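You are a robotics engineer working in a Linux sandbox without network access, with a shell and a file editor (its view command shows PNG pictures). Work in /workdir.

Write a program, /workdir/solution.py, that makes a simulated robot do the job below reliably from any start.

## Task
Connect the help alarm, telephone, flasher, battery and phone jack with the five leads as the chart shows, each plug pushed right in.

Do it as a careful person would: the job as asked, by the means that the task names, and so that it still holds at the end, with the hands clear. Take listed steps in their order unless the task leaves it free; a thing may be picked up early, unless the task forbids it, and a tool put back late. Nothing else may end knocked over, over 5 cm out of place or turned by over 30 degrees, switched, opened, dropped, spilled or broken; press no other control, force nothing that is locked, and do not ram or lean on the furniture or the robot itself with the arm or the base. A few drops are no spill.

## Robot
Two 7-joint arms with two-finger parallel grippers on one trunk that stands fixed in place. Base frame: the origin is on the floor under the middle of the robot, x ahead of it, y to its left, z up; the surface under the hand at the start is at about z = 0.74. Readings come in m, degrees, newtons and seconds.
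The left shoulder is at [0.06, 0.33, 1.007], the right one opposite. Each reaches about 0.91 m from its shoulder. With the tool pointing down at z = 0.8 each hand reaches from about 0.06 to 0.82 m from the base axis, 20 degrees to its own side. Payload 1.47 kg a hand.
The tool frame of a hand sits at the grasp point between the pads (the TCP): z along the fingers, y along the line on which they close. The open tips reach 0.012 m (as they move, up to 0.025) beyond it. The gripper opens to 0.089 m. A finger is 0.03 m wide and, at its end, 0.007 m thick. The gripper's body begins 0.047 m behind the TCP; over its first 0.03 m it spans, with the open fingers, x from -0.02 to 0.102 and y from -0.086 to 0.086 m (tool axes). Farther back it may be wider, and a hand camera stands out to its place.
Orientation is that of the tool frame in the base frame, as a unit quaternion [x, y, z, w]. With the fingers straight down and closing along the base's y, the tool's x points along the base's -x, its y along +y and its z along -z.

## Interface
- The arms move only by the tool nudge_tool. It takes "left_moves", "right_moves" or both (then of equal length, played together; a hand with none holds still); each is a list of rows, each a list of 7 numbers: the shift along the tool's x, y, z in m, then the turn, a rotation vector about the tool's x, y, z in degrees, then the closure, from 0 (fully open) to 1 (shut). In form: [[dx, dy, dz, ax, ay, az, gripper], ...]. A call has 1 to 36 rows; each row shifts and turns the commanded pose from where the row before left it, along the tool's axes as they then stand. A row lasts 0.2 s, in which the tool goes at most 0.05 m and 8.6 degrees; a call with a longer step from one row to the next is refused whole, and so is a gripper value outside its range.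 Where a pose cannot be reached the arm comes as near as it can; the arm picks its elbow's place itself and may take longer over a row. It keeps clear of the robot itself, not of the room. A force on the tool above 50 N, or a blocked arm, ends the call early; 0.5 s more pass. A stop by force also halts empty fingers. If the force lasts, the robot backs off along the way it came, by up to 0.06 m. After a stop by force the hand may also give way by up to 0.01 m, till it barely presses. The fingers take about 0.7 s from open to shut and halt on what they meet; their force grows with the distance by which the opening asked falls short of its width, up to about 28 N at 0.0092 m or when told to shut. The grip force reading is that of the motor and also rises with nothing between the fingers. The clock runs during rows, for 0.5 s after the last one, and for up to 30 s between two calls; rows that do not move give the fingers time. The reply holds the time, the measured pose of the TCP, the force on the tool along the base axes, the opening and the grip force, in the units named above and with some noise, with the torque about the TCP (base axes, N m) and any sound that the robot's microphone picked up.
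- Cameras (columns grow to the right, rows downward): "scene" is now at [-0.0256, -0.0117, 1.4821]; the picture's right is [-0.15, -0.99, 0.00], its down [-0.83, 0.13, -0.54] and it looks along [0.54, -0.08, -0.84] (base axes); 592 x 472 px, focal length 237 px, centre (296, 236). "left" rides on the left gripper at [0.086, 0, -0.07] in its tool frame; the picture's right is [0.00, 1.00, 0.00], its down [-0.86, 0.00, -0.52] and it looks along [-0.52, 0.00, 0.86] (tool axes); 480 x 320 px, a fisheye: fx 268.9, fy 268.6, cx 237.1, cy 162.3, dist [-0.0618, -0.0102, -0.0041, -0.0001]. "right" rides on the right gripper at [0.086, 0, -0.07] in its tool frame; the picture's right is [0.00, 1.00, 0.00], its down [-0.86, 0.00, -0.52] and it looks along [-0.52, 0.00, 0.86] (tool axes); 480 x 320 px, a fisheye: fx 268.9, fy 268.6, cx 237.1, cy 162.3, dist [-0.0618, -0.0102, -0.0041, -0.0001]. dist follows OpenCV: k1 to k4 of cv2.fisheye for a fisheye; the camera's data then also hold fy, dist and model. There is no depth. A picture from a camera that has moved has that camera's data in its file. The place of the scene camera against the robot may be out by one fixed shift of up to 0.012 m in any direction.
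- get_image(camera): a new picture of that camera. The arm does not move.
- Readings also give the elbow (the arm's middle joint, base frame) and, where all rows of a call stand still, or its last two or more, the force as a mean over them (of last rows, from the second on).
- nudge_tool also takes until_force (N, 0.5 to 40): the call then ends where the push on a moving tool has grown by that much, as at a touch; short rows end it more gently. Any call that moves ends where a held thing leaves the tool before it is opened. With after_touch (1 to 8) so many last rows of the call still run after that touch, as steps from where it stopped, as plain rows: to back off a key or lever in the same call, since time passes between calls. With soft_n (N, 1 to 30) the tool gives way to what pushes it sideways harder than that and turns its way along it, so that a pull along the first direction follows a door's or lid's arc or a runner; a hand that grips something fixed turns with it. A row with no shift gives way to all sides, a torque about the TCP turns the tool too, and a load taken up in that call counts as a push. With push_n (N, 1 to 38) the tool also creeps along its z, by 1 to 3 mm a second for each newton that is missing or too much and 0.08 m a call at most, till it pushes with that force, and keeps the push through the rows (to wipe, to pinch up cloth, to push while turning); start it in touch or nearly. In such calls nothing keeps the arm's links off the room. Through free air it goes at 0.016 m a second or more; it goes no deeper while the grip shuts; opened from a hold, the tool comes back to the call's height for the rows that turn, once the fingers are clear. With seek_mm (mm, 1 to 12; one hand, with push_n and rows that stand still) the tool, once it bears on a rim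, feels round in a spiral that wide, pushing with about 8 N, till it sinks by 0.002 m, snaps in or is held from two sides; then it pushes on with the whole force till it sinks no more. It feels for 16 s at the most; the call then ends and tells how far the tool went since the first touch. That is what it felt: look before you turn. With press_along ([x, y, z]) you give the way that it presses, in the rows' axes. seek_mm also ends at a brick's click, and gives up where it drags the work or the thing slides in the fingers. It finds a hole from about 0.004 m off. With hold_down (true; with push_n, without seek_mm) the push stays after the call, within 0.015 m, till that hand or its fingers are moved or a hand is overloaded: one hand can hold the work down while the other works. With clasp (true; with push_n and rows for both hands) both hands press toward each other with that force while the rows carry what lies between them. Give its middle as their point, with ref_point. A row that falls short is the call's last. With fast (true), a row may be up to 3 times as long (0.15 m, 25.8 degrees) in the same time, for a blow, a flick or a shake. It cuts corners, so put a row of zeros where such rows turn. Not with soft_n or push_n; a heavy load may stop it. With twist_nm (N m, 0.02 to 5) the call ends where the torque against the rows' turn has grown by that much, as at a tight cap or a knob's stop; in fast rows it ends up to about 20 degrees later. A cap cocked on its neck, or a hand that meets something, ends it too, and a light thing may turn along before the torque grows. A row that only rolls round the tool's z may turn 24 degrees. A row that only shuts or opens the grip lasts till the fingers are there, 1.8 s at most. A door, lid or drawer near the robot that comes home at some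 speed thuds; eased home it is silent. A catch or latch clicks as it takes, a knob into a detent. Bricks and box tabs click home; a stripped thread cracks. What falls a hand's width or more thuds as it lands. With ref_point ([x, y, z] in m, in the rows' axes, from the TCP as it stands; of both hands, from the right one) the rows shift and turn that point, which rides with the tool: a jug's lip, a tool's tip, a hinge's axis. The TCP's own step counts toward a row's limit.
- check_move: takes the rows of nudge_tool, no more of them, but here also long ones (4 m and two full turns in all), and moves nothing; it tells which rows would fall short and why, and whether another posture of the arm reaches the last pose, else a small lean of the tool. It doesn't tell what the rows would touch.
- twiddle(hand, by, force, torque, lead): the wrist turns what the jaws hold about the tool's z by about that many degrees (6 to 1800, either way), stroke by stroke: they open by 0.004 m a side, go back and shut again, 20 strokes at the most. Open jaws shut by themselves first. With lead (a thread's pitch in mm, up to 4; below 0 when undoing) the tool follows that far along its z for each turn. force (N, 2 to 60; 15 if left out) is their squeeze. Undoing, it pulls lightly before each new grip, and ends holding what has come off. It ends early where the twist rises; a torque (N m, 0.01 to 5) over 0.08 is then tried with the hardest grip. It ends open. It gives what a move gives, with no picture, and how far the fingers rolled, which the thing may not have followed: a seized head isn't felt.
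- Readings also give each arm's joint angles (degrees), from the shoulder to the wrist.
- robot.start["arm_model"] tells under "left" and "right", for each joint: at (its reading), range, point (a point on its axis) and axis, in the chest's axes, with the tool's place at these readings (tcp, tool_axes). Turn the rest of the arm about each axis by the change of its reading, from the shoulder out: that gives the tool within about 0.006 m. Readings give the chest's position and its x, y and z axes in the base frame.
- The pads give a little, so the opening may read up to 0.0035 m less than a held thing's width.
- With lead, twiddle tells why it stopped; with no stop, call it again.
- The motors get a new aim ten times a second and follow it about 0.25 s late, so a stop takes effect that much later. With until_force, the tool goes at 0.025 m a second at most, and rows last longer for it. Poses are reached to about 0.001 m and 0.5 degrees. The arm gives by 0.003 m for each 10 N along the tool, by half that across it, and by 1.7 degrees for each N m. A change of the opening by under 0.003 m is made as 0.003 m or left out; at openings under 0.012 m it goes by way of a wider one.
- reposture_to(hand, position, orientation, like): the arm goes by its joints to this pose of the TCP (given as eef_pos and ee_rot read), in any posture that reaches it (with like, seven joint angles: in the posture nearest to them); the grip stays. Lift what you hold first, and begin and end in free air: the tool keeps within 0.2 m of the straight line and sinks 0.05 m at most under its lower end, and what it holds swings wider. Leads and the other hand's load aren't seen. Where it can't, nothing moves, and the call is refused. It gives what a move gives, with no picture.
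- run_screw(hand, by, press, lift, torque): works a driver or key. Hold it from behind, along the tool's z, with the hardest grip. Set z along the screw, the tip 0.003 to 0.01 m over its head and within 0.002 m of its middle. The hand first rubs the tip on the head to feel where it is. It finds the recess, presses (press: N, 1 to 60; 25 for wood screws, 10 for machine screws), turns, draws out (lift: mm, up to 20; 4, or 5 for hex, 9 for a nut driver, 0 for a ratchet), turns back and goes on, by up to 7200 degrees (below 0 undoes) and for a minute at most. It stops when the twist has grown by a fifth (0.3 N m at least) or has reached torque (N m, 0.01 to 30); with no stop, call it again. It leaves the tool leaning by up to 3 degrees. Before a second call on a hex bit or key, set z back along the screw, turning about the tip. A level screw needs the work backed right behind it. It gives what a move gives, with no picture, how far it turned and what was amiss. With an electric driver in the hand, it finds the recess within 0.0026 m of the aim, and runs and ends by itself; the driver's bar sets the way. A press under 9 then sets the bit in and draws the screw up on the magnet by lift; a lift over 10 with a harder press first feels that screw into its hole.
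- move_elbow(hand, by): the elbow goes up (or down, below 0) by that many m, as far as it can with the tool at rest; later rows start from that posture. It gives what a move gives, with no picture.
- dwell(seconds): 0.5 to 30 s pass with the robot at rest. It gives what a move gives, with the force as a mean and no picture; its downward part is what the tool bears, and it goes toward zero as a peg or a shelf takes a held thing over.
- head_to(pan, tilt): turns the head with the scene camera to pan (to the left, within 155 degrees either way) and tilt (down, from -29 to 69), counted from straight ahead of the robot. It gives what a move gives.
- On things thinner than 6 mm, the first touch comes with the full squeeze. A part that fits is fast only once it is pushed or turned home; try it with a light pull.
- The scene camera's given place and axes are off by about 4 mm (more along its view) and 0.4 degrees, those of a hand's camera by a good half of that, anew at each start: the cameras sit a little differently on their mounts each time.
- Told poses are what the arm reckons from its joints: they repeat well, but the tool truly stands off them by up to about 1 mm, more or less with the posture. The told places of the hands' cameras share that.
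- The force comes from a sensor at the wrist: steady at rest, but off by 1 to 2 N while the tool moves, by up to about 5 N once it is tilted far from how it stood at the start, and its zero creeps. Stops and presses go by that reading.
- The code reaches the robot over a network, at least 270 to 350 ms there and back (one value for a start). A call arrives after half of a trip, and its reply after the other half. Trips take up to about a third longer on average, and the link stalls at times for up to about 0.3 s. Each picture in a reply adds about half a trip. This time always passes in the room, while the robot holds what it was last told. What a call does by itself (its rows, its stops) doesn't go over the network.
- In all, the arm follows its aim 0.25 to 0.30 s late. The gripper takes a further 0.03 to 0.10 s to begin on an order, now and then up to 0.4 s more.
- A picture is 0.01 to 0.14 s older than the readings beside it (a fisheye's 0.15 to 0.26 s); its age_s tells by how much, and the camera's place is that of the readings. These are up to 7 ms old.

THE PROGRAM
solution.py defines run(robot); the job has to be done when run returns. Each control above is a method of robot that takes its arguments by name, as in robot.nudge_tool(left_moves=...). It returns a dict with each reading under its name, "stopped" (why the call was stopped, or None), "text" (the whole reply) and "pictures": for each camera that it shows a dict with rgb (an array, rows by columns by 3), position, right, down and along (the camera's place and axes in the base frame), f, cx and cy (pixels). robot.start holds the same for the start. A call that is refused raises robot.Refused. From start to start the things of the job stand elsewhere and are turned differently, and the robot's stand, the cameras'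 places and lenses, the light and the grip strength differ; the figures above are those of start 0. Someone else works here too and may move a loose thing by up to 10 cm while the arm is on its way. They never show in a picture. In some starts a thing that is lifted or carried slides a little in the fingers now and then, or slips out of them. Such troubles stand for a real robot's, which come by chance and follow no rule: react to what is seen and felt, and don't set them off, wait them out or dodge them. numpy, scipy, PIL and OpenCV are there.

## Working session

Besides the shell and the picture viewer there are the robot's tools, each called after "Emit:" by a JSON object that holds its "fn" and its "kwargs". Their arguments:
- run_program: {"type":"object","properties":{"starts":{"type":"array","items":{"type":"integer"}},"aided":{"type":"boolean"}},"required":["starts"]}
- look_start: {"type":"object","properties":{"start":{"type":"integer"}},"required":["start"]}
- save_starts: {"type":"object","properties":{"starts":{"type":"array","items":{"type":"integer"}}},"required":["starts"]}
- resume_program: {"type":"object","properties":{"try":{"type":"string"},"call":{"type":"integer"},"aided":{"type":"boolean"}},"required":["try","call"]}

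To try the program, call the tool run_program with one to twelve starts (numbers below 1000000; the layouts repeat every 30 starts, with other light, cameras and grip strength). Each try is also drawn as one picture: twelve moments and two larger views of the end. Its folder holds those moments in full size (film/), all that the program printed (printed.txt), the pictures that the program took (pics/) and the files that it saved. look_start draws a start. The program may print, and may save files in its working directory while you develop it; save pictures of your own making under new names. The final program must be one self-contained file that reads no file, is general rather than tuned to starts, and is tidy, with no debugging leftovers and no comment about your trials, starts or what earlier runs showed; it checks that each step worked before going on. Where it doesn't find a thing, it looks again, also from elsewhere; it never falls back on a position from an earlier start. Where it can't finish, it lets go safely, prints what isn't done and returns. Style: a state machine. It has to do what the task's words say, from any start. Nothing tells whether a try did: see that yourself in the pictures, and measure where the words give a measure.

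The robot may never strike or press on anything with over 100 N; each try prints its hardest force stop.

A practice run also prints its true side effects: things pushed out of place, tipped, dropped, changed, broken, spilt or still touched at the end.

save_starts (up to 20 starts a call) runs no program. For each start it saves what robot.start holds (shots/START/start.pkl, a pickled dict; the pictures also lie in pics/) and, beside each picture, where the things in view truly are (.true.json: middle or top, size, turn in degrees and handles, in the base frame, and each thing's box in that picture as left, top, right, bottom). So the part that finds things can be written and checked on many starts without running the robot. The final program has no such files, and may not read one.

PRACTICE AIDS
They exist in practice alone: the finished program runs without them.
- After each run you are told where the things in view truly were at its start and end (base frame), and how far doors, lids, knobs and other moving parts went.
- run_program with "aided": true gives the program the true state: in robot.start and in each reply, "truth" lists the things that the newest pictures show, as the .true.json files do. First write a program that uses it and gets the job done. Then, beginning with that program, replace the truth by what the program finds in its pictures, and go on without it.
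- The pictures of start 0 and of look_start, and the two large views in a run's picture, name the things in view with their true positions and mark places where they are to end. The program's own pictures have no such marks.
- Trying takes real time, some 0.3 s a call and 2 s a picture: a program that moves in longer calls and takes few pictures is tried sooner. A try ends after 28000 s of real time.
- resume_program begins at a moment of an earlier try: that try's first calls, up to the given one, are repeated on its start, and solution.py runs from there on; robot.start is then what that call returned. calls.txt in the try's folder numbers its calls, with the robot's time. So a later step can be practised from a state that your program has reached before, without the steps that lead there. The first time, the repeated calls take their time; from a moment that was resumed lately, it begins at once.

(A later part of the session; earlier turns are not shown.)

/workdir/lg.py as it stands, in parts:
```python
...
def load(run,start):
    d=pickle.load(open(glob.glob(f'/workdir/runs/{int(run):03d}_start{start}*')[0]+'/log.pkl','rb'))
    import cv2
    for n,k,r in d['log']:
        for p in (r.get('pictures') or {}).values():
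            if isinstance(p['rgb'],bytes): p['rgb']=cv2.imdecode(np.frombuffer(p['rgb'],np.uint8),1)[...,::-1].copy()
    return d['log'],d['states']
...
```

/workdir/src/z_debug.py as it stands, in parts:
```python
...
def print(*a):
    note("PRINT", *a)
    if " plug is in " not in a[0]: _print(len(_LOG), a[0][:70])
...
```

```bash
cd /workdir && cat src/a_head.py src/c_arm.py
```

```text
"""Wire up the help station: five leads, ten plugs, each pushed right into its socket.

All poses are in the robot's base frame, in metres; angles are in degrees. A flat pose is
(x, y, yaw), where yaw is the way in which a plug points or is pushed into a device's face.
"""
from collections import Counter, namedtuple
from contextlib import suppress
from copy import copy
from dataclasses import dataclass
from enum import Enum, auto
from functools import lru_cache
from itertools import islice

import cv2
import numpy as np
from scipy.spatial.transform import Rotation

# --------------------------------------------------------------------------- the things

TABLE = 0.740
PLUG_AXIS = 0.0065      # height of a lying plug's axis over the table
SOCKET_AXIS = 0.036     # height of every socket over the table
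BODY = 0.026            # length of a plug's body
BOOT = 0.023            # from a plug's middle back to where its cord begins
CORD = 0.41             # length of a lead's cord

Kind = namedtuple("Kind", "width nose hole keyed")
FLAT = Kind(width=0.015, nose=0.0125, hole=(0.013, 0.009), keyed=True)
PIN = Kind(width=0.013, nose=0.014, hole=(0.004, 0.004), keyed=False)
BARREL = Kind(width=0.013, nose=0.010, hole=(0.006, 0.006), keyed=False)

FIXED = np.inf

# Friction is the push (N) that a device takes before it slides.
# Lettering is given by its width, foot and head; a mark on a device's top by its shade, its
# stretch forward and to the left of the face's middle, and its height. Holds are bare places
# on the top (forward, left), away from all controls, where a hand may hold the device down.
Socket = namedtuple("Socket", "side kind label")
Device = namedtuple("Device", "shade width depth height peak foot friction title labels mark sockets holds",
                    defaults=[()])
DEVICES = {
    "help alarm": Device(
        "pale", 0.216, 0.13, 0.081, 0.089, 0.005, 6.0, (0.081, 0.068, 0.0765), (0.0505, 0.059),
        ("red", (0.046, 0.084), (-0.060, -0.024), 0.089),
        {"LINE": Socket(0.078, FLAT, 0.025), "PHONE": Socket(0.026, FLAT, 0.038),
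         "BELL": Socket(-0.026, PIN, 0.029), "POWER": Socket(-0.078, BARREL, 0.038)},
        [(0.102, -0.084), (0.098, 0.004), (0.095, 0.045), (0.095, 0.084)]),
    "battery": Device(
        "charcoal", 0.114, 0.16, 0.087, 0.087, 0.006, 19.0, (0.057, 0.0725, 0.082), (0.051, 0.059),
        ("pale", (0.060, 0.098), (-0.034, 0.034), 0.087),
        {"12 V": Socket(0.028, BARREL, 0.022), "5 V": Socket(-0.028, BARREL, 0.016)},
        [(0.105, -0.020), (0.105, 0.020), (0.055, 0.046)]),
    "flasher": Device(
        "pale", 0.116, 0.09, 0.080, 0.145, 0.002, FIXED, (0.054, 0.066, 0.0745), (0.049, 0.057),
        ("orange", (0.030, 0.060), (-0.015, 0.015), 0.112),
        {"BELL": Socket(0.028, PIN, 0.029), "POWER": Socket(-0.028, BARREL, 0.038)}),
    "telephone": Device(
        "pale", 0.146, 0.15, 0.081, 0.109, 0.0055, 7.5, (0.074, 0.0665, 0.075), (0.0505, 0.059),
        ("keys", (0.045, 0.105), (-0.050, 0.006), 0.085),
        {"LINE": Socket(0.0, FLAT, 0.025)},
        [(0.139, -0.025), (0.014, -0.040), (0.014, -0.052)]),
    "phone jack": Device(
        "pale", 0.057, 0.05, 0.080, 0.080, 0.0025, FIXED, (0.049, 0.068, 0.0735), (0.049, 0.0575),
        ("wood", (0.062, 0.075), (-0.020, 0.020), 0.080),
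        {"LINE": Socket(0.0, FLAT, 0.025)}),
}

# The chart: the two sockets (its ends) that each lead joins.
CHART = {
    "grey": (("phone jack", "LINE"), ("help alarm", "LINE")),
    "blue": (("help alarm", "PHONE"), ("telephone", "LINE")),
    "yellow": (("help alarm", "BELL"), ("flasher", "BELL")),
    "red": (("battery", "12 V"), ("help alarm", "POWER")),
    "black": (("battery", "5 V"), ("flasher", "POWER")),
}

# Shades are told by brightness, warmth and greenness against the table's wood (log ratios).
# Each rule names one of these, a value that is not yet the shade and one that plainly is.
BRIGHT, WARM, GREEN = range(3)
SHADES = {
    "red": [(GREEN, -0.17, -0.42), (WARM, -0.60, -0.30)],
    "yellow": [(GREEN, 0.13, 0.37)],
    "blue": [(WARM, -0.75, -1.20)],
    "grey": [(WARM, -0.25, -0.55), (WARM, -1.25, -0.95), (BRIGHT, -0.15, 0.20)],
    "black": [(WARM, -0.15, -0.45), (WARM, -1.20, -0.90), (BRIGHT, 0.00, -0.30)],
    "orange": [(WARM, 0.25, 0.55), (GREEN, -0.25, -0.10), (GREEN, 0.35, 0.20)],
    "pale": [(WARM, -0.12, -0.28), (BRIGHT, -0.45, -0.10)],
    "charcoal": [(BRIGHT, -0.45, -0.80)],
    "sooty": [(BRIGHT, -0.15, -0.60), (WARM, -1.00, -0.70), (GREEN, -0.30, -0.15)],
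}
# Warmth and greenness of each lead's plugs, for telling how much of a pixel a plug covers.
TINTS = {"red": (0.50, -0.54), "yellow": (0.64, 0.42), "blue": (-1.55, -0.12),
         "grey": (-0.66, -0.07), "black": (-0.56, -0.08)}
# Seen from close behind, a plug's tint seems to lie so far ahead of its body.
SEEMS_AHEAD = {"red": 0.0, "yellow": -0.0018, "blue": -0.0007, "grey": -0.0008, "black": 0.003}

UP = np.array([0.0, 0.0, 1.0])


def kind_of(colour):
    device, label = CHART[colour][0]
    return DEVICES[device].sockets[label].kind


def socket_of(end):
    return DEVICES[end[0]].sockets[end[1]]


def far_end(colour, end):
    return CHART[colour][1 - CHART[colour].index(end)]


def ahead(yaw):
    return np.array([np.cos(np.radians(yaw)), np.sin(np.radians(yaw)), 0.0])


def leftward(yaw):
    return ahead(yaw + 90)


def wrap(angle):
    return (angle + 180) % 360 - 180


def place(poses, points):
    """Base coordinates of points (forward, left, height over the table) of things at flat poses."""
    poses, points = np.asarray(poses, float)[..., None, :], np.atleast_2d(points)
    cos, sin = np.cos(np.radians(poses[..., 2])), np.sin(np.radians(poses[..., 2]))
    x = poses[..., 0] + cos * points[:, 0] - sin * points[:, 1]
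    y = poses[..., 1] + sin * points[:, 0] + cos * points[:, 1]
    return np.stack([x, y, np.broadcast_to(TABLE + points[:, 2], x.shape)], -1)


def spot(pose, forward=0.0, left=0.0, height=0.0):
    return place(pose, (forward, left, height))[0]


def around(pose, moves):
    """The flat poses that are so far forward, to the left and turned from one."""
    return np.column_stack([place(pose, moves)[:, :2], pose[2] + moves[:, 2]])


def local(pose, points):
    """Forward and left coordinates of points as seen from a flat pose."""
    offset = np.asarray(points)[..., :2] - np.asarray(pose)[:2]
    return offset @ np.array([ahead(pose[2])[:2], leftward(pose[2])[:2]]).T


def lattice(*axes):
    return np.stack(np.meshgrid(*axes, indexing="ij"), -1).reshape(-1, len(axes)).astype(float)


def span(low, high, step):
    return np.linspace(low, high, max(2, int(round(abs(high - low) / step)) + 1))


def ramp(values, low, high):
    return np.clip((values - low) / (high - low), 0, 1)


# --------------------------------------------------------------------------- the arms

Pose = namedtuple("Pose", "position axes")

FULL_OPENING = 0.089
ENTRY = 0.97            # height of the TCP at which an arm may change its posture
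OVER = 0.92             # height of the TCP at which a hand passes over everything on the table
MOST_STRAIN = 0.030     # how far a pressing hand may lag behind its aim
LOWEST_WRIST = 0.93
LOWEST_ELBOW = 1.02
ELBOW_IN = 0.11         # an elbow stays this far from the middle
ELBOW_OUT = 0.62        # and this near to it
ELBOW_LEFT = 0.52       # nor does it go further left of the row's middle; there is a wall
HAND_OUT = {1: (0.46, 0.40, 0.33), -1: (0.60, 0.50, 0.40)}      # how far aside of that middle a hand may wait
JOINT_ROOM = np.array([10, 10, 10, 5, 10, 10, 13])      # degrees kept from each joint's limits
ELBOW, WRIST = 3, 5     # among the joints
ELBOW_UP_JOINTS = np.radians([0, -15, 0, 135, 0, 45, 0])

# The middles of the gripper's body, the camera and the wrist in the tool frame; those of two arms stay so far apart.
CORE = np.vstack([lattice([0], [-0.02, 0.02], [-0.07, -0.10]), (0.07, 0, -0.085),
                  lattice([0], [0], span(-0.25, -0.10, 0.015))])
CORES_APART = 0.086


class Setback(Exception):
    """A step did not work out; the job goes on from a fresh look at the table."""


def tool_pose(position, yaw, pitch):
    """Fingers down and tipped forward by the pitch, with the camera behind them looking ahead."""
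    axes = Rotation.from_euler("ZY", [yaw, 180 - pitch], degrees=True).as_matrix()
    return Pose(np.array(position, float), axes)


def shifted(pose, shift):
    return Pose(pose.position + shift, pose.axes)


def at_height(pose, height):
    return shifted(pose, UP * (height - pose.position[2]))


def trace(poses, shift, turn):
    """The poses after the first along straight stretches, at most a shift and a turn apart."""
    steps = []
    for start, end in zip(poses, poses[1:]):
        way = end.position - start.position
        spin = Rotation.from_matrix(end.axes @ start.axes.T).as_rotvec()
        count = int(np.ceil(max(np.linalg.norm(way) / shift, np.degrees(np.linalg.norm(spin)) / turn, 1e-6)))
        steps += [Pose(start.position + way * part, Rotation.from_rotvec(spin * part).as_matrix() @ start.axes)
                  for part in np.arange(1, count + 1) / count]
    return steps


def hand_core(pose):
    return pose.position + CORE @ pose.axes.T


def keep_apart(first, second):
    """Whether two arms stay clear of each other, given points along their middles."""
    return np.linalg.norm(first[:, None] - second, axis=2).min() > CORES_APART


class Chain:
    """An arm's kinematics, for many postures at once (rows of joint angles in radians)."""

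    def __init__(self, model, chest, side):
        self.zero, self.limits = np.radians(model["at"]), np.radians(model["range"])
        self.points, self.tcp = np.array(model["point"]) + chest, np.array(model["tcp"]) + chest
        self.axes = np.array(model["axis"]) / np.linalg.norm(model["axis"], axis=1, keepdims=True)
        self.tool, self.side = np.array(model["tool_axes"]).T, side
        self.row = np.array([0.0, -0.11, 0.0])      # until the row is found, the wall is taken to be near

    def forward(self, joints):
        """The tool's position and axes, the Jacobian and the places of the joints."""
        turn, shift = np.tile(np.eye(3), (len(joints), 1, 1)), np.zeros((len(joints), 3))
        points, axes = [], []
        for point, axis, angles in zip(self.points, self.axes, (joints - self.zero).T):
            points.append(turn @ point + shift)
            axes.append(turn @ axis)
            turn = turn @ Rotation.from_rotvec(angles[:, None] * axis).as_matrix()
            shift = points[-1] - turn @ point
        position = turn @ self.tcp + shift
        jacobian = np.stack([np.hstack([np.cross(a, position - p), a]) for a, p in zip(axes, points)], -1)
        return position, turn @ self.tool, jacobian, points

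    def solve(self, joints, pose, rounds=2):
        """The nearest postures that reach a pose, as the arm itself would come to them."""
        for _ in range(rounds):
            position, axes, jacobian, _ = self.forward(joints)
            spin = Rotation.from_matrix(pose.axes @ axes.transpose(0, 2, 1)).as_rotvec()
            error = np.hstack([pose.position - position, spin])[..., None]
            across = jacobian.transpose(0, 2, 1)
            change = (across @ np.linalg.solve(jacobian @ across + 2e-5 * np.eye(6), error))[..., 0]
            joints = joints + change / np.maximum(1, np.abs(change).max(1, keepdims=True) / 0.4)
        return joints

    def postures(self, pose):
        """Postures that reach a pose, in order from the elbow swung one way to the other."""
        reach = pose.position - self.points[0]
        joints = ELBOW_UP_JOINTS[None] - np.arctan2(reach[1], reach[0]) * np.eye(7)[0]
        position, axes, _, _ = self.forward(joints)
        joints[0, 6] -= Rotation.from_matrix(axes[0].T @ pose.axes).as_rotvec()[2]
        for step in trace([Pose(position[0], self.forward(joints)[1][0]), pose], 0.06, 15):
            joints = self.solve(joints, step)
        found, joints, way = [joints[0]], np.repeat(joints, 2, 0), np.outer([1, -1], np.eye(7)[0])
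        for _ in range(20):
            free = np.linalg.svd(self.forward(joints)[2])[2][:, -1]
            way = free * np.sign((free * way).sum(1, keepdims=True))
            joints = self.solve(joints + 0.16 * way, pose)
            found = [joints[0], *found, joints[1]]
        return np.array(found)

    def follow(self, joints, route):
        """The joint angles passed on a route from each posture, and whether the arm can go that way."""
        passed, able = [], np.ones(len(joints), bool)
        for pose in [route[0]] + trace(route, 0.04, 12):
            joints = self.solve(joints, pose)
            position, _, _, points = self.forward(joints)
            elbow, out = points[ELBOW], self.side * points[ELBOW][:, 1]
            able &= (np.linalg.norm(position - pose.position, axis=1) < 0.001) \
                & (elbow[:, 2] > LOWEST_ELBOW) & (points[WRIST][:, 2] > LOWEST_WRIST) \
                & (ELBOW_IN < out) & (out < ELBOW_OUT) & (local(self.row, elbow)[:, 1] < ELBOW_LEFT)
            passed.append(joints)
        return np.array(passed), able

    def swept(self, joints, route):
        """Points that the middles of the hand and the forearm pass on a route from a posture."""
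        position, axes, _, points = self.forward(self.follow(joints[None], route)[0][:, 0])
        return np.vstack([*np.linspace(points[ELBOW], points[WRIST], 16), *map(hand_core, map(Pose, position, axes))])

    def room(self, passed):
        """How many degrees each joint keeps from its limits."""
        return np.degrees(np.minimum(passed - self.limits[:, 0], self.limits[:, 1] - passed).min(0))

    def plan(self, route):
        """The posture in which to begin a route so that no joint nears a limit, and its cost."""
        passed, able = self.follow(self.postures(route[-1]), route[::-1])
        able[1:-1] &= able[:-2] & able[2:]
        passed[..., 6] -= 2 * np.pi * np.round((passed[..., 6].min(0) + passed[..., 6].max(0)) / (4 * np.pi))
        room = self.room(passed)
        cost = 3 * (ramp(room, 30, 0) ** 2).sum(1) + np.abs(np.linspace(-1, 1, len(able)))
        cost[~able | (room < JOINT_ROOM).any(1)] = np.inf
        return passed[-1, cost.argmin()], cost.min()


class Rig:
    """The robot, with the newest readings that it gave and whether it has heard a plug snap in."""

    def __init__(self, robot):
        self.robot, self.readings, self.snapped = robot, robot.start, False
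        self.left, self.right = Arm(self, "left"), Arm(self, "right")
        self.arms = (self.left, self.right)

    def call(self, control, **arguments):
        try:
            reply = getattr(self.robot, control)(**arguments)
        except self.robot.Refused as refusal:
            raise Setback(f"{control} was refused: {refusal}") from refusal
        if "left_eef_pos" in reply:
            self.readings = reply
        self.snapped |= "snap" in str(reply.get("heard", ""))
        return reply

    def play(self, rows, **options):
        """Run rows for one or both arms, in as many calls as they take, or until one is stopped."""
        length = max(len(own) for own in rows.values())
        rows = {arm: own + [arm.still()] * (length - len(own)) for arm, own in rows.items()}
        for first in range(0, length, 36):
            reply = self.call("nudge_tool", **options,
                              **{f"{arm.name}_moves": own[first:first + 36] for arm, own in rows.items()})
            if reply["stopped"]:
                break
        return reply

    def in_turn(self):
        """The arms in the order in which they can go back to their own sides."""
        return sorted(self.arms, key=lambda arm: arm.side * arm.pose.position[1])

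    def other(self, arm):
        return self.right if arm is self.left else self.left


class Arm:
    """One arm with its gripper and camera."""

    def __init__(self, rig, name):
        self.rig, self.name, self.side = rig, name, 1 if name == "left" else -1
        self.chain = Chain(rig.readings["arm_model"][name], np.array(rig.readings["chest position"]), self.side)
        self.closure, self.strain = 0.0, np.zeros(3)
        self.mount, self.mount_score = CAMERA_PLACE, 0.0

    def reading(self, key):
        return np.array(self.rig.readings[f"{self.name}_{key}"], float)

    @property
    def pose(self):
        return Pose(self.reading("eef_pos"), Rotation.from_quat(self.reading("ee_rot")).as_matrix())

    @property
    def joints(self):
        return np.radians(self.reading("joint angles"))

    @property
    def opening(self):
        return float(self.reading("width"))

    @property
    def force(self):
        return self.reading("mean force" if f"{self.name}_mean force" in self.rig.readings else "contact_force")

    @property
    def torque(self):
        return self.reading("wrist_torque")

    def still(self):
        return [0.0] * 6 + [self.closure]

    def rows(self, waypoints, step=0.04):
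        poses = [self.pose] + trace([self.pose, *waypoints], step, 8)
        return [[*map(float, a.axes.T @ (b.position - a.position)),
                 *map(float, Rotation.from_matrix(a.axes.T @ b.axes).as_rotvec(degrees=True)), self.closure]
                for a, b in zip(poses, poses[1:])]

    def move(self, *waypoints, step=0.04, **options):
        """Go through the waypoints and come to rest, or stop early on the way."""
        return self.rig.play({self: self.rows(waypoints, step) + [self.still()] * 2}, **options)

    def go(self, *waypoints, step=0.04, **options):
        """Like move, but the last waypoint has to be reached."""
        reply = self.move(*waypoints, step=step, **options)
        self.confirm(waypoints[-1], reply)

    def confirm(self, pose, reply):
        askew = Rotation.from_matrix(self.pose.axes.T @ pose.axes).magnitude()
        if reply["stopped"] or np.linalg.norm(self.pose.position - pose.position) > 0.006 or askew > 0.05:
            raise Setback(f"the {self.name} hand did not get where it was sent ({reply['stopped']})")

    def nudge(self, shift, step=0.04, **options):
        return self.move(shifted(self.pose, shift), step=step, **options)

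    def press(self, shift, step=0.004):
        """Shift the hand's aim against something; says whether the arm has strength to spare."""
        before = self.pose.position
        stopped = self.nudge(shift, step=step)["stopped"]
        self.strain = np.zeros(3) if stopped else self.strain + shift - (self.pose.position - before)
        return not stopped and np.linalg.norm(self.strain) < MOST_STRAIN

    def relax(self):
        if self.strain.any():
            self.nudge(-self.strain, step=0.008)
            self.strain = np.zeros(3)

    def give(self, force):
        """Roughly how far the hand yields to a force; it does so most by a swing about the shoulder."""
        out = (self.pose.position - self.chain.points[0]) * (1, 1, 0)
        soft = 0.57 * out / np.linalg.norm(out) + 0.82 * UP
        return 0.00025 * force + 0.0008 * soft * (soft @ force)

    def aim_fingers(self, opening):
        """Ask for an opening; the fingers go there during the next move."""
        self.closure = float(np.clip(1 - opening / FULL_OPENING, 0, 1))

    def set_fingers(self, opening):
        self.aim_fingers(opening)
        self.rig.play({self: [self.still()] * 3})

    def can_follow(self, route):
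        """Whether the arm can go along a route from its present posture."""
        passed, able = self.chain.follow(self.joints[None], [self.pose, *route])
        return able[0] and (self.chain.room(passed) > JOINT_ROOM - 3).all()

    def rise(self, **options):
        """Go up clear of the table, and towards the shoulder if the arm is stretched; says if nothing stopped it."""
        if self.pose.position[2] > ENTRY - 0.015:
            return True
        reach = (self.pose.position - self.chain.points[0]) * (1, 1, 0)
        back = reach * min(0, 0.62 / np.linalg.norm(reach) - 1)
        return not self.move(at_height(self.pose, max(self.pose.position[2], OVER - 0.03)),
                             at_height(shifted(self.pose, back), ENTRY), **options)["stopped"]

    def enter(self, pose, joints):
        """Rise, then take up a pose in a planned posture."""
        self.rise()
        reply = self.rig.call("reposture_to", hand=self.name, position=pose.position.tolist(),
                              orientation=Rotation.from_matrix(pose.axes).as_quat().tolist(),
                              like=np.degrees(joints).tolist())
        self.confirm(pose, reply)

    def retire(self):
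        """Go back in front of the arm's own shoulder, if there is a way."""
        pose = tool_pose((0.38, self.side * 0.27, ENTRY + 0.06), 0, 0)
        with suppress(Setback):
            self.enter(pose, self.chain.plan([pose])[0])

    def look(self, calibrate=False):
        picture = self.rig.call("get_image", camera=self.name)["pictures"][self.name]
        if calibrate and self.opening > FULL_OPENING - 0.001:
            mount, score = camera_mount(picture)
            if score > self.mount_score:
                self.mount, self.mount_score = mount, score
        return View(picture, self.pose.position, self.mount, self.opening)
```

```bash
cd /workdir && sed -n 305,425p src/e_job.py; cat src/d_geo.py
```

```text
    def plan_move(self, loose, rest, holds):
        """The easiest way to take a plug to its socket or to a resting place, if there is one."""
        arms = self.fillers if rest is None else self.rig.arms
        for hold in holds:
            route = self.whole_route(loose, rest, *hold)
            if route:
                side = local(self.row, (route[0].position + route[-1].position) / 2)[1]
                route.insert(0, at_height(route[0], ENTRY))
                task = min((Task(*loose, rest, *hold, arm, *arm.chain.plan(route)) for arm in arms),
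                           key=lambda task: task.cost - 4 * task.arm.side * side + self.tries[task.end, task.arm] // 3)
                if np.isfinite(task.cost):
                    return task
        return None

    def resting_places(self, loose):
        """Places within a lead's reach: first bare ones near the plug and its socket, not across its mate."""
        moves = lattice(span(-0.18, -0.06, 0.015), span(-0.20, 0.20, 0.02), [-28, 0, 28])
        rests, far = around(loose.seat, moves), far_end(loose.colour, loose.end)
        bare = bareness(self.views, rests)
        cost = np.linalg.norm(rests[:, :2] - loose.plug[:2], axis=1) + 1.3 * np.hypot(moves[:, 0], moves[:, 1]) \
            + 0.002 * np.abs(moves[:, 2]) + 8 * np.maximum(0.99 - bare, 0)
        usable = (bare > 0.85) & (np.abs(local(self.row, rests)) < (0.21, 0.42)).all(1)
        way = np.sign(local(self.seat_at(far), loose.seat)[1])
        mates = [self.seat_at(far)] if far in self.home else \
            [mate for mate in self.plugs[loose.colour] if np.linalg.norm(mate[:2] - loose.plug[:2]) > 0.03]
        for mate in mates:
            cost += 0.3 * (way * (local(self.row, rests)[:, 1] - local(self.row, mate)[1]) < 0.03)
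            usable &= np.linalg.norm(rests[:, :2] - mate[:2], axis=1) < 0.27
        return rests[usable][np.argsort(cost[usable])]

    def plan_relay(self, loose, holds, rests):
        """A move to a bare place from which the plug can be taken to its socket in one go."""
        def leads_on(plug, grips):
            return self.plan_move(loose, None, [(plug, grip) for grip in grips])

        holds = [hold for hold in holds if self.is_clear(*hold)
                 and any(np.isfinite(arm.chain.plan([grasp_pose(*hold)])[1]) for arm in self.rig.arms)]
        rests = rests[self.tries[loose.end]:] if holds else []
        for rest in [*rests[:30], *rests[30::5]]:
            if leads_on(rest, FIRM_GRIPS[:1]) and all(leads_on(rest + (0, 0, turn), FIRM_GRIPS) for turn in (-7, 7)):
                task = self.plan_move(loose, rest, holds)
                if task:
                    return task
        return None

    # ---- HOVER, LAND, PICK, CARRY, LAY

    def make_room(self, arm, points):
        """Take the other hand aside if it is near any of the points."""
        other = self.rig.other(arm)
        needed = max(other.side * local(self.row, point)[1] for point in points) + 0.25
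        if other.side * local(self.row, other.pose.position)[1] < needed - 0.01:
            for side, forward in lattice(np.minimum(needed, HAND_OUT[other.side]), [-0.17, -0.12, -0.22, -0.05]):
                pose = tool_pose(spot(self.row, forward, other.side * side, 0.28), self.row[2], 0)
                joints, cost = other.chain.plan([pose])
                if np.isfinite(cost):
                    other.enter(pose, joints)
                    return

    def hover(self):
        task, arm = self.task, self.task.arm
        grasp = grasp_pose(task.hold, task.grip)
        self.make_room(arm, [grasp.position, self.goal_pose(task.end, task.rest, task.grip).position])
        arm.enter(at_height(grasp, ENTRY), task.joints)
        arm.aim_fingers(LOOK_OPENING)
        arm.go(at_height(grasp, OVER - 0.02))
        for _ in range(3):
            arm.go(shifted(grasp_pose(task.hold, task.grip), LOOK_RISE * UP), until_force=GUARD)
            view = self.mask(arm.look())
            change = self.find_again(view) - task.plug
            task.plug += change
            note("hover", change)
            if np.linalg.norm(change[:2]) < 0.008 and abs(wrap(change[2])) < 10:
                break
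        self.views.append(view)
        view.hide(box(task.plug, [BODY / 2, 0.030], [-0.008, 0.008], [0.001, 0.012]))
        if task.grip in FIRM_GRIPS:
            return State.LAND if self.choose_landing(view) else State.DETOUR
        self.choose_light_hold(view)
        return State.LAND

    def find_again(self, view):
        """The plug's pose in a close view, if it still lies where it was seen."""
        task, hanging = self.task, self.hanging(self.task.colour)
        for pose, score in spot_plugs(view, task.colour, hanging):
            if score >= PLAIN_PLUG - 0.1 and np.linalg.norm(pose[:2] - task.plug[:2]) < 0.025 \
                    and abs(wrap(pose[2] - task.plug[2])) < 30:
                return pose
        pose = fit_outline(view.without(hanging), task.colour, task.plug)
        note("hover share", colour_share(view, task.colour, pose))
        if colour_share(view, task.colour, pose) < 0.5:
            raise Setback(f"the {task.colour} plug is no longer where it was seen")
        return pose

    def choose_landing(self, view):
        """Settle on the barest place for the fingers to come down; says whether there is one."""
        task = self.task
        caught = clutter(view, task.colour, task.hold, NOTCH)
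        mess = {grip: clutter(view, task.colour, task.hold, grip) + caught * (grip.along < -0.02)
                for grip in landings(task.grip)}
        note("landings", [int(area) for area in mess.values()])
        for grip in sorted(mess, key=lambda grip: mess[grip] + max(500 * grip.along, -1200 * grip.along)
                           + 8 * self.tries[task.end, grip]):
            if mess[grip] < 20 + 1.5 * self.tries[task.end] ** 2 and self.is_clear(task.hold, grip) \
                    and task.arm.can_follow([grasp_pose(task.hold, grip)]):
                task.landing = grip
                return True
        return False

    def choose_light_hold(self, view):
        """Settle on the part of the boot or the cord that is least hemmed in."""
        task = self.task
        holds = sorted(light_holds(view, task.colour, task.plug), key=lambda hold: clutter(view, task.colour, *hold)
                       - 500 * hold[1].along + 40 * self.tries[task.end, hold[1]])
        note("holds", [(hold[1].along, int(clutter(view, task.colour, *hold))) for hold in holds])
        for hold, grip in holds:
            route = self.whole_route(task.loose, task.rest, hold, grip)
            if route and task.arm.can_follow(route):
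                task.hold, task.grip, task.landing = hold, grip, grip
                return

# --------------------------------------------------------------------------- ways and grasps

FINGER_HALF = 0.015     # half a finger's width
TIP = 0.025             # how far the tips of nearly shut fingers stand beyond the TCP
TIP_EDGE = np.array([-FINGER_HALF, 0, TIP])
SET_BACK = 0.004        # the fingers' front edge is this far behind the plug's shoulder
LOOK_RISE = 0.075       # a plug is looked at from this far over its grasp
LOOK_OPENING = 0.055    # with the fingers this far open
CARRY_HEIGHT = 0.060    # of a carried plug's axis over the table
STAND_OFF = 0.032       # from a held plug's shoulder to the face, when the socket is sighted

# How a plug is taken: the hand's pitch, how far forward of the usual place on the plug,
# how high the finger tips stay over the table, and the opening with which they come down.
Grip = namedtuple("Grip", "pitch along gap opening")
FIRM_GRIPS = [Grip(pitch, 0.0, 0.001, 0.031) for pitch in (7, 2, 13)]
# These only serve to draw a plug out to a better place: by its boot or by its cord.
BOOT_GRIP = Grip(0, -0.025, 0.0035, 0.018)
CORD_GRIPS = [Grip(0, along, 0.0008, 0.018) for along in (-0.036, -0.048, -0.060, -0.072, -0.088)]
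# Where a cord is in the way of a firm grip, the fingers come down so far forward of the plug's
# body and so far open, and shove the cord off on their way to it.
LANDINGS = [(along / 1000, 0.031) for along in (0, 7, -7, 13, 19, 26, -14, 34, 44, -20)] \
    + [(0.038, 0.019), (0.054, 0.0), (-0.027, 0.017)]
NOTCH = Grip(0, -0.012, 0.0, 0.002)     # a cord that lies here, behind the body, cannot be shoved forward

# Corners of the fingers, the gripper's body, the camera and the wrist in the tool frame.
HAND = np.vstack([lattice([-0.015, 0.015], [-0.026, 0.026], [TIP, -0.01]),
                  lattice([-0.020, 0.040], [-0.066, 0, 0.066], [-0.047]),
                  lattice([0.070, 0.102], [-0.030, 0.030], [-0.047]),
                  lattice([-0.040], [-0.025, 0.025], [-0.10])])


def holding(shoulder, yaw, grip):
    """The hand's pose when the shoulder of the plug that it holds is at a point."""
    cos, sin = np.cos(np.radians(grip.pitch)), np.sin(np.radians(grip.pitch))
    forward = FINGER_HALF * cos + TIP * sin + SET_BACK - grip.along
    down = TIP * cos + FINGER_HALF * sin + grip.gap - PLUG_AXIS
    return tool_pose(shoulder - forward * ahead(yaw) + down * UP, yaw, grip.pitch)


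def grasp_pose(plug, grip):
    return holding(spot(plug, BODY / 2, 0, PLUG_AXIS), plug[2], grip)


def socket_pose(face, socket, grip, gap):
    return holding(spot(face, -gap, socket.side, SOCKET_AXIS), face[2], grip)


def landings(grip):
    """The grips with which the fingers may come down; going forward, their tips have to be level."""
    return [Grip(grip.pitch if along >= 0 else 0, along, grip.gap, opening) for along, opening in LANDINGS]


def light_holds(view, colour, plug):
    """Grips on a plug's boot and cord, each with the pose that the plug would have on a straight cord."""
    cord, shown = follow_cord(view, colour, plug)
    holds = [(plug, BOOT_GRIP)]
    for grip in CORD_GRIPS:
        back = FINGER_HALF + SET_BACK - BODY / 2 - grip.along
        middle = round((back - BOOT) / 0.004)
        piece = slice(middle - 3, middle + 4)
        if shown[piece].mean() > 0.35:
            pinched = cord[piece].mean(0)
            holds.append((np.array([*spot(pinched, back)[:2], pinched[2]]), grip))
    return holds


def nose_reach(colour, grip):
    """How far a held plug's nose stands ahead of the fingers."""
    return max(0.0, SET_BACK - grip.along + kind_of(colour).nose)


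def clear_of_devices(poses, faces, nose=0.0, margin=0.006):
    """Whether the hand, with a plug's nose ahead of its fingers, keeps off the devices at all poses."""
    corners = np.vstack([HAND, TIP_EDGE - (nose, 0, 0)])
    points = np.vstack([pose.position + corners @ pose.axes.T for pose in poses])
    heights = points[:, 2] - TABLE
    for name, face in faces.items():
        device = DEVICES[name]
        forward, left = local(face, points).T
        within = (np.abs(left) < device.width / 2 + margin) & (forward < device.depth + margin)
        if (within & (forward > -margin) & (heights < device.height + margin)).any() or \
                (within & (forward > 0.015 - margin) & (heights < device.peak + margin)).any():
            return False
    return True


def carry_route(start, end, faces, nose):
    """Waypoints that lift a plug, take it across clear of the devices and end at a pose."""
    height = TABLE + CARRY_HEIGHT + TIP - PLUG_AXIS
    lifted, over = at_height(start, height), at_height(end, height)
    back = -ahead(np.mean([face[2] for face in faces.values()]))
    for detour in (0.0, 0.025, 0.05, 0.09, 0.14):
        route = [lifted, shifted(lifted, back * detour), shifted(over, back * detour), over]
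        if clear_of_devices(trace(route, 0.012, 8)[2:-1] or [over], faces, nose):
            return [lifted, over, end] if detour == 0 else route + [end]
    return None


def press_routes(face, device, socket, side):
    """Ways for a hand's shut fingers down onto a device's top behind a socket, from the hand's own side."""
    holds = [hold for hold in device.holds if side * (hold[1] - socket.side) > -0.025]
    plugging = hand_core(socket_pose(face, socket, FIRM_GRIPS[0], 0))
    for hold in sorted(holds, key=lambda hold: abs(hold[1] - socket.side - 0.01 * side))[:3]:
        for turn, lean in lattice(side * np.array([-68, -58, -80, -45]), [28, 40, 52, 60]):
            pose = tool_pose(spot(face, *hold, device.height), face[2] + turn + 180, -lean)
            pose = shifted(pose, -pose.axes @ TIP_EDGE)
            over = shifted(pose, 0.05 * UP)
            if keep_apart(hand_core(pose), plugging):
                yield [at_height(shifted(over, -0.13 * ahead(face[2] + turn)), ENTRY), over, pose]


# --------------------------------------------------------------------------- the order of the plugs

# A loose plug, the end of its lead at which it belongs, and its pose when it is seated there.
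Loose = namedtuple("Loose", "colour end plug seat")


def cord_between(first, second):
    """Roughly how a stiff cord lies between plugs at two poses."""
    part, bow = np.linspace(0, 1, 40)[:, None, None], span(0, 0.3, 0.01)[:, None]
    curves = (1 - part) ** 2 * ((1 + 2 * part) * spot(first, -BOOT) - 3 * part * bow * ahead(first[2])) \
        + part ** 2 * ((3 - 2 * part) * spot(second, -BOOT) - 3 * (1 - part) * bow * ahead(second[2]))
    return curves[:, np.abs(np.linalg.norm(np.diff(curves, axis=0), axis=2).sum(0) - CORD).argmin()]


def shadow(seat, plug):
    """From 0 to 1: how squarely a loose plug lies in front of a seated one, under its hanging cord."""
    forward, left = local(seat, plug)
    return ramp(forward, -0.14, -0.11) * ramp(abs(left), 0.05, 0.03)


def hindrance(moved, mate, lying, row):
    """How much a moved plug and the cord to its mate come over or across each plug that is left lying."""
    cord, harm = cord_between(moved.seat, mate), []
    for other in lying:
        own = other.colour == moved.colour
        gap = np.linalg.norm((cord[:16] if own else cord) - spot(other.plug, -0.008), axis=1).min()
        start, goal, between = local(row, [moved.plug, moved.seat, other.plug])[:, 1]
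        crossing = ((start - between) * (goal - between) < 0) * (1.2 if own else 0.3)
        harm.append(ramp(gap, 0.045, 0.02) + crossing + shadow(moved.seat, other.plug))
    return harm


def hindrances(lying, far_seats, row):
    """For each loose plug, the least that cords get in the way of the others if it goes first."""
    mates = [next((k for k, other in enumerate(lying) if other.colour == one.colour and other is not one), None)
             for one in lying]
    harm = [[hindrance(one, pose, lying, row) for pose in (seat, seat if mate is None else lying[mate].plug)]
            for one, seat, mate in zip(lying, far_seats, mates)]

    @lru_cache(None)
    def least(first, rest):
        now = sum(harm[first][mates[first] in rest][k] for k in rest)
        return now + 0.95 * min((least(k, rest - {k}) for k in rest), default=0)

    return [least(k, frozenset(range(len(lying))) - {k}) for k in range(len(lying))]
```

```bash
cd /workdir && cat nt.py lg.py pc.py ed.py; python3 nt.py 22 53 20 60 | cut -c1-220
```

```text
import sys,glob,re
def show(run,start,a=0,b=10**9,skip=('face','plugs')):
    f=glob.glob(f'/workdir/runs/{int(run):03d}_start{start}*')[0]+'/notes.txt'
    last=None;pushes=[]
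    def flush():
        if pushes:
            print('    push',' | '.join(pushes)); pushes.clear()
    for l in open(f):
        l=l.rstrip()
        m=re.match(r'\s+(\d+) (\S+)',l); k=re.match(r'(\w+) call (\d+)',l)
        i=int(m.group(1)) if m else int(k.group(2)) if k else a
        if not a<=i<=b: continue
        if m and m.group(2) in skip: continue
        if m and m.group(2)=='push':
            v=l.split()[2:]; pushes.append('%.1f:%.0f,%.0f,%.0f%s'%(float(v[0]),float(v[3]),float(v[4]),float(v[5]),'*' if v[6]=='True' else '')); continue
        if m and m.group(2)=='!' and 'snap' in l and 'None' in l: continue
        if k and k.group(1) in('CHOOSE','CARRY','PUSH','RELEASE','PICK','ALIGN','SEAT'): continue
        flush(); print(re.sub(r"stopped in row (\d+) \((\w)\w+ hand\): the force on the tool (changed|passed its limit at \d+).*",r"[row \1 \2 \3]",l)[:230])
    flush()
if __name__=='__main__':
    A=sys.argv; show(A[1],A[2],int(A[3]) if len(A)>3 else 0,int(A[4]) if len(A)>4 else 10**9,() if len(A)>5 else ('face','plugs','hole'))
import pickle,glob,sys,numpy as np
np.set_printoptions(suppress=True,precision=4,linewidth=200)
def load(run,start):
    d=pickle.load(open(glob.glob(f'/workdir/runs/{int(run):03d}_start{start}*')[0]+'/log.pkl','rb'))
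    import cv2
    for n,k,r in d['log']:
        for p in (r.get('pictures') or {}).values():
            if isinstance(p['rgb'],bytes): p['rgb']=cv2.imdecode(np.frombuffer(p['rgb'],np.uint8),1)[...,::-1].copy()
    return d['log'],d['states']
def show(L,a,b,hs=('left','right')):
    for i in range(a,min(b,len(L))):
        n,k,r=L[i]
        if 't' not in r or 'left_eef_pos' not in r: print(i,n,k if n=='get_image' else r.get('refused')); continue
        print(i,n[:6],'t',r['t'],{x:y for x,y in k.items() if 'moves' not in x and x not in('position','orientation','like','press_along')},*[f"{h[0]} {r[h+'_eef_pos']} F {r.get(h+'_mean force',r[h+'_contact_force'])} w {r[h+'_width']}" for h in hs],(r['stopped'] or '')[:70],r.get('heard',''))
if __name__=='__main__':
    L,S=load(*sys.argv[1:3]); show(L,int(sys.argv[3]),int(sys.argv[4]),sys.argv[5:] or ('left','right'))
from lg import *
import cv2
ims=[]
for a in sys.argv[2:]:
    s,cam,idx=a.split(':'); L,S=load(sys.argv[1],s)
    for i in map(int,idx.split(',')):
        P=L[i][2].get('pictures') or {}
        c={'l':'left','r':'right','s':'scene'}[cam]
        if c not in P: print('none',i,list(P)); continue
        im=cv2.cvtColor(P[c]['rgb'],cv2.COLOR_RGB2BGR); im=cv2.resize(im,(480,320)) if c=='scene' else im[::-1,::-1].copy(); cv2.putText(im,str(i),(5,20),0,0.7,(0,255,255),2); ims.append(im)
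while len(ims)%3: ims.append(ims[0]*0)
cv2.imwrite('v/a.png',np.vstack([np.hstack(ims[i:i+3]) for i in range(0,len(ims),3)]))
def sub(f,a,b):
    s=open(f).read(); assert s.count(a)==1,(f,a,s.count(a)); open(f,'w').write(s.replace(a,b))
def cut(f,a,b,new):
    s=open(f).read(); assert s.count(a)==1,(f,a,s.count(a)); i=s.index(a); j=s.index(b,i) if b else len(s); open(f,'w').write(s[:i]+new+s[j:])
A,B,C,D,E,Z=['/workdir/src/'+x+'.py' for x in ('a_head','b_vision','c_arm','d_geo','e_job','z_debug')]
  20 align [0.0044 0.0003 0.    ] 0.93
  22 align [-0.0001  0.0001  0.    ] 0.92
HOLD call 22 t 41 real 104
  25 hold [-0.02 -0.73  4.18] [-0.4441 -0.1622 -0.2158] [-0.4 -0.1 -3.3]
  26 hold [ 5.21  2.9  15.32] [-1.1441 -0.4622 -0.0158] [ -5.8084  -3.4313 -16.4386]
  27 hold [ 4.39  1.76 20.05] [-1.3441 -0.4622 -0.0158] [ -6.7967  -3.7539 -20.4512]
  27 held [95. 84.] [0.0181 0.0423 0.0254]
  28 align [0. 0. 0.] 0.90
    push -3.1:-0,-0,0 | 2.1:0,-0,-0 | 3.5:2,-0,0 | 6.2:3,1,1 | 7.6:5,1,1 | 8.8:7,1,2 | 11.7:8,1,2 | 13.7:10,1,1* | 13.7:15,1,3*
  42 PRINT the grey plug is in LINE of the help alarm
SURVEY call 42 t 84 real 209
  43 ! refused reposture_to it found no way there; nothing moved
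  43 PRINT SURVEY: reposture_to was refused: it found no way there; nothing moved
RECOVER call 43 t 84 real 210
SURVEY call 45 t 89 real 219
  53 order [[yellow fla 4.01] [black bat 4.07] [yellow hel 4.15] [black fla 5.02] [grey pho 5.60] [red bat 5.84] [blue tel 5.94] [blue hel 6.59] [red hel 6.82]]
  53 clearing [flasher BELL] [help alarm BELL] 124 124
HOVER call 53 t 98 real 243 yellow [help alarm BELL] right [ 0.4096 -0.3337 35.    ] [ 0.4365 -0.231  -3.9   ] [2 0.0000 0.0010 0.0310] 1.69 [ 121.   41. -132.  140.   32.   72.  115.]
  57 hover [ 0.0058 -0.0017 -3.7   ]
  57 landings [0 0 0 0 0 0 0 0 0 0 0 0 0]
LAND call 57 t 117 real 268
  59 land [2 0.0000 0.0010 0.0310] -0.0005
  60 centre [0.899  0.0628] 1.50 0.87 0.97
```

```bash
cd /workdir && python3 - <<'E'
from lg import *
for s,c in ((53,43),(50,371),(52,389),(59,288),(97,361)):
    L,S=load(22,s)
    print('==',s)
    for i in range(c-3,c+4):
        n,k,r=L[i]
        print(i,n,k.get('hand'),np.round(k.get('position',[]),3),np.round(k.get('like',[])),'| L',r.get('left_eef_pos'),'R',r.get('right_eef_pos'),r.get('refused','')[:40] if isinstance(r.get('refused',''),str) else r.get('refused'))
        if i==c-2: print('    ',r['left_joint angles'],r['right_joint angles'],r['left_elbow'],r['right_elbow'])
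E
```

```text
== 53
40 nudge_tool None [] [] | L [0.511, 0.0487, 0.7966] R [0.5942, -0.0181, 0.9705] 
41 nudge_tool None [] [] | L [0.5111, 0.048, 0.9702] R [0.5943, -0.018, 0.9705] 
     [30.3, 7.1, 3.2, 109.5, -4.6, 57.2, -148.2] [3.6, 15.5, 24.7, 107.1, 16.9, 37.5, -49.5] [0.1349, 0.2828, 1.291] [0.1829, -0.3, 1.2769]
42 reposture_to right [ 0.342 -0.208  1.   ] [  30.  -49.    1.  156.  -13.   57. -140.] | L None R None it found no way there; nothing moved
43 reposture_to right [ 0.38 -0.27  1.03] [  58.  -39.  -36.  133.  -22.   81. -147.] | L [0.511, 0.048, 0.9702] R [0.3794, -0.2703, 1.0294] 
44 reposture_to left [0.38 0.27 1.03] [  56.  -38.  -34.  134.  -21.   80. -149.] | L [0.3798, 0.2702, 1.0299] R [0.3799, -0.2693, 1.0303] 
45 reposture_to right [ 0.342 -0.208  1.   ] [  30.  -49.    1.  156.  -13.   57. -140.] | L [0.3799, 0.27, 1.0299] R [0.3412, -0.2081, 0.9996] 
46 reposture_to left [0.368 0.171 1.   ] [  48.  -41.  -13.  151.  -24.   54. -136.] | L [0.3681, 0.171, 1.0003] R [0.3413, -0.2082, 0.9998] 
== 50
368 nudge_tool None [] [] | L [0.5186, 0.0785, 0.7983] R [0.6183, 0.0372, 0.9695] 
369 nudge_tool None [] [] | L [0.5185, 0.078, 0.9698] R [0.6184, 0.0374, 0.9694] 
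     [24.7, 6.7, 6.1, 109.7, -6.4, 59.2, -133.2] [3.7, 29.9, 30.3, 88.2, 9.7, 48.1, -57.9] [0.1362, 0.2889, 1.2918] [0.2431, -0.2919, 1.2379]
370 reposture_to right [ 0.411 -0.197  1.   ] [  64.  -42.  -34.  146.  -38.   56. -135.] | L None R None it found no way there; nothing moved
371 reposture_to right [ 0.38 -0.27  1.03] [  58.  -39.  -36.  133.  -22.   81. -147.] | L [0.5185, 0.078, 0.9697] R [0.3797, -0.2705, 1.03] 
372 reposture_to left [0.38 0.27 1.03] [  49.  -36.  -30.  134.  -17.   79. -152.] | L [0.3801, 0.2707, 1.0306] R [0.38, -0.2699, 1.0298] 
373 reposture_to right [ 0.411 -0.197  1.   ] [  64.  -42.  -34.  146.  -38.   56. -135.] | L [0.38, 0.2708, 1.0304] R [0.4105, -0.1967, 0.9999] 
374 reposture_to left [0.37  0.181 1.   ] [  24.  -40.    7.  151.   -9.   53. -139.] | L [0.3692, 0.1809, 1.0004] R [0.4106, -0.1972, 0.9999] 
== 52
386 nudge_tool None [] [] | L [0.5635, 0.0675, 0.9701] R [0.6608, -0.0161, 0.9692] 
387 reposture_to right [ 0.382 -0.136  1.   ] [  19.  -33.   16.  146.   -4.   50. -141.] | L [0.5633, 0.0675, 0.97] R [0.3819, -0.1362, 1.0001] 
     [-31.0, 41.7, 80.7, 96.5, -48.1, 75.9, -118.5] [18.0, -33.1, 17.1, 146.0, -3.3, 49.7, -141.9] [0.2591, 0.389, 1.22] [-0.057, -0.3521, 1.28]
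388 reposture_to left [0.402 0.244 1.   ] [  55.  -47.  -32.  150.  -38.   59. -138.] | L None R None it found no way there; nothing moved
389 reposture_to left [0.38 0.27 1.03] [  56.  -38.  -34.  134.  -21.   80. -149.] | L [0.3796, 0.2701, 1.0295] R [0.3823, -0.1357, 0.9999] 
390 reposture_to right [ 0.38 -0.27  1.03] [  58.  -39.  -36.  133.  -22.   81. -147.] | L [0.3799, 0.2702, 1.0298] R [0.38, -0.2702, 1.0299] 
391 reposture_to right [ 0.382 -0.136  1.   ] [  19.  -33.   16.  146.   -4.   50. -141.] | L [0.3799, 0.2704, 1.0298] R [0.3827, -0.1358, 1.0] 
392 nudge_tool None [] [] | L [0.4016, 0.2438, 0.9999] R [0.3817, -0.135, 1.0003] 
== 59
285 nudge_tool None [] [] | L [0.5306, 0.1904, 0.7971] R [0.6247, 0.1418, 0.9692] 
286 nudge_tool None [] [] | L [0.5302, 0.1903, 0.9697] R [0.6248, 0.1418, 0.9692] 
     [-69.4, 19.7, 94.2, 117.5, -27.1, 60.7, -134.3] [16.8, 42.5, 29.1, 69.5, -1.2, 50.0, -40.9] [0.1421, 0.4, 1.2839] [0.275, -0.2381, 1.1921]
287 reposture_to right [ 0.405 -0.083  1.   ] [  21.  -23.   17.  139.   -5.   46. -145.] | L None R None it found no way there; nothing moved
288 reposture_to right [ 0.38 -0.27  1.03] [  58.  -39.  -36.  133.  -22.   81. -147.] | L [0.5301, 0.1902, 0.9696] R [0.3799, -0.2703, 1.0297] 
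289 reposture_to left [0.38 0.27 1.03] [  55.  -38.  -34.  134.  -21.   80. -149.] | L [0.3798, 0.2705, 1.0303] R [0.3803, -0.2698, 1.0298] 
290 reposture_to right [ 0.405 -0.083  1.   ] [  21.  -23.   17.  139.   -5.   46. -145.] | L [0.3798, 0.2705, 1.0303] R [0.4051, -0.0825, 1.0001] 
291 nudge_tool None [] [] | L [0.3646, 0.2943, 0.9999] R [0.4057, -0.0836, 0.9998] 
== 97
358 nudge_tool None [] [] | L [0.6413, 0.0393, 0.7979] R [0.7288, -0.0536, 0.9702] 
359 nudge_tool None [] [] | L [0.615, 0.0528, 0.9698] R [0.7288, -0.0536, 0.9703] 
     [-21.8, 52.6, 80.4, 82.2, -57.5, 82.8, -125.9] [0.5, 40.5, 25.7, 70.9, 4.8, 52.2, -50.0] [0.3, 0.37, 1.1779] [0.286, -0.3051, 1.199]
360 reposture_to left [0.514 0.215 1.   ] [  85.  -33.  -61.  130.  -45.   55. -137.] | L None R None it found no way there; nothing moved
361 reposture_to left [0.38 0.27 1.03] [  56.  -38.  -34.  134.  -21.   80. -149.] | L [0.3797, 0.2701, 1.0302] R [0.7288, -0.0535, 0.9703] 
362 reposture_to right [ 0.38 -0.27  1.03] [  58.  -39.  -36.  133.  -22.   81. -147.] | L [0.3801, 0.2701, 1.0304] R [0.3796, -0.2695, 1.029] 
363 reposture_to right [ 0.484 -0.164  1.   ] [  -1.  -18.   25.  134.   -3.   44. -150.] | L [0.38, 0.2702, 1.0304] R [0.484, -0.1633, 0.9995] 
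364 reposture_to left [0.514 0.215 1.   ] [  85.  -33.  -61.  130.  -45.   55. -137.] | L [0.5141, 0.2143, 0.9996] R [0.484, -0.1638, 1.0] 
```

```bash
cd /workdir && python3 nt.py 22 53 490 580 | cut -c1-200
```

```text
  490 hover [-0.     0.001  3.7  ]
  490 holds [[-0.0360 10] [-0.0480 4] [-0.0600 0] [-0.0250 22] [-0.0720 0] [-0.0880 0]]
LAND call 490 t 1181 real 2949
  492 land [0 -0.0480 0.0008 0.0180] -0.0001
  493 grip 0.0031 -0.0001
LAY call 495 t 1202 real 3069
SURVEY call 499 t 1218 real 3156
  506 order [[grey pho -0.99]]
HOVER call 506 t 1225 real 3172 grey [phone jack LINE] left [ 0.4424  0.2769 -5.6   ] None [7 0.0000 0.0010 0.0310] 0.78 [ 120.   47. -124.  138.   42.   70.  148.]
  510 hover [ 0.0064 -0.0041 -0.8   ]
  510 landings [56 57 42 46 34 20 28 4 0 16 0 0 6]
LAND call 510 t 1239 real 3193
  512 land [7 0.0380 0.0010 0.0190] 0.0002
  515 centre [ 2.8875 -0.3921] -3.50 0.74 1.00
  516 grip 0.0195 0.0008
  516 PRINT PICK: the fingers do not hold the grey plug alone (0.0195 m)
RECOVER call 516 t 1255 real 3224
SURVEY call 518 t 1266 real 3242
  525 order [[grey pho -0.99]]
HOVER call 525 t 1278 real 3266 grey [phone jack LINE] left [ 0.443   0.2751 -8.5   ] None [7 0.0000 0.0010 0.0310] 0.73 [ 124.   43. -126.  138.   39.   67.  148.]
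  529 hover [ 0.0028 -0.0005  5.5   ]
  529 landings [29 34 15 34 28 21 7 5 0 1 1 0 0]
LAND call 529 t 1292 real 3287
  531 land [7 0.0340 0.0010 0.0310] -0.0000
  533 centre [ 6.7531 -3.3876] -6.50 0.74 0.99
  535 centre [-1.8051  0.9515] -9.50 0.73 1.00
  536 grip 0.0195 -0.0002
  536 PRINT PICK: the fingers do not hold the grey plug alone (0.0195 m)
RECOVER call 536 t 1309 real 3316
SURVEY call 538 t 1320 real 3332
  545 order [[grey pho -0.99]]
HOVER call 545 t 1332 real 3357 grey [phone jack LINE] left [ 0.442  0.272 -5.3  ] None [7 0.0000 0.0010 0.0310] 0.80 [ 121.   47. -124.  138.   42.   70.  149.]
  549 hover [ 0.0029 -0.0036 -2.4   ]
  549 landings [61 72 40 66 54 35 20 11 0 8 0 0 15]
LAND call 549 t 1346 real 3381
  551 land [7 0.0440 0.0010 0.0310] -0.0006
  553 centre [6.515  0.3266] 3.00 0.75 1.00
  555 centre [-0.9007  0.0262] 3.00 0.73 1.00
  556 grip 0.0192 -0.0005
  556 PRINT PICK: the fingers do not hold the grey plug alone (0.0192 m)
RECOVER call 556 t 1363 real 3413
SURVEY call 558 t 1374 real 3432
  565 order [[grey pho -0.99]]
HOVER call 565 t 1386 real 3454 grey [phone jack LINE] left [  0.4429   0.2692 -10.7   ] None [2 0.0000 0.0010 0.0310] 0.71 [ 118.   42. -121.  133.   37.   73.  147.]
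  569 hover [ 0.0008 -0.0035 -1.8   ]
  569 landings [67 79 41 73 61 41 20 12 0 8 0 0 14]
LAND call 569 t 1400 real 3476
  571 land [2 0.0380 0.0010 0.0190] 0.0005
  574 centre [ 6.2 -2. ] 0.0000 0.74 0.97
  576 centre [-0.3 -0. ] 0.0000 0.74 1.00
  577 grip 0.0195 0.0004
  577 PRINT PICK: the fingers do not hold the grey plug alone (0.0195 m)
RECOVER call 577 t 1418 real 3511
SURVEY call 579 t 1429 real 3531
```

```bash
cd /workdir && python3 nt.py 22 53 440 492 | cut -c1-200; python3 pc.py 22 53:l:489,509,514,528,532,534,548,552,554
```

```text
  440 hold [ 4.25  3.02 19.9 ] [-2.374  -1.3185 -2.2158] [ -7.0594  -3.6234 -23.6441]
  441 hold [ 5.35  3.31 20.74] [-2.574  -1.3185 -2.2158] [ -7.2083  -3.309  -24.9833]
  442 hold [ 3.67  1.23 22.13] [-2.474  -1.3185 -2.2158] [ -7.062   -2.6532 -25.4781]
  442 held [139. -25.] [ 0.04    0.1134 -0.003 ]
  443 align [-0.0003 -0.0001  0.    ] 0.93
    push -3.2:0,-0,0 | 2.4:1,-0,-1 | 3.4:3,0,-0 | 6.1:4,1,1 | 7.5:6,1,2 | 8.8:11,1,2 | 10.0:14,0,2 | 13.7:11,-0,-1* | 13.7:18,2,4*
  457 PRINT the blue plug is in LINE of the telephone
SURVEY call 457 t 1100 real 2713
  465 order [[grey pho 0.0242]]
HOVER call 465 t 1110 real 2736 grey [phone jack LINE] left [ 0.4131  0.1202 64.8   ] [ 0.4706  0.2741 -4.8   ] [13 0.0000 0.0010 0.0310] 0.67 [-81.  16. 125. 125. -27.  71. -59.]
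  469 hover [ 0.003   0.0037 -0.1   ]
  469 landings [5 12 0 22 35 57 0 127 263 0 98 132 0]
LAND call 469 t 1122 real 2754
  471 land [13 0.0000 0.0010 0.0310] 0.0007
  472 centre [ 0.1997 -0.0209] -1.50 0.82 1.00
  473 grip 0.0151 0.0007
LAY call 475 t 1144 real 2859
SURVEY call 479 t 1161 real 2912
  486 order [[grey pho -0.99]]
HOVER call 486 t 1170 real 2933 grey [phone jack LINE] left [ 0.466   0.2667 37.8   ] [ 0.4598  0.3142 -4.02  ] [0 -0.0720 0.0008 0.0180] 1.73 [ 72. -26. -47. 133. -20.  67. -76.]
  490 hover [-0.     0.001  3.7  ]
  490 holds [[-0.0360 10] [-0.0480 4] [-0.0600 0] [-0.0250 22] [-0.0720 0] [-0.0880 0]]
LAND call 490 t 1181 real 2949
  492 land [0 -0.0480 0.0008 0.0180] -0.0001
```

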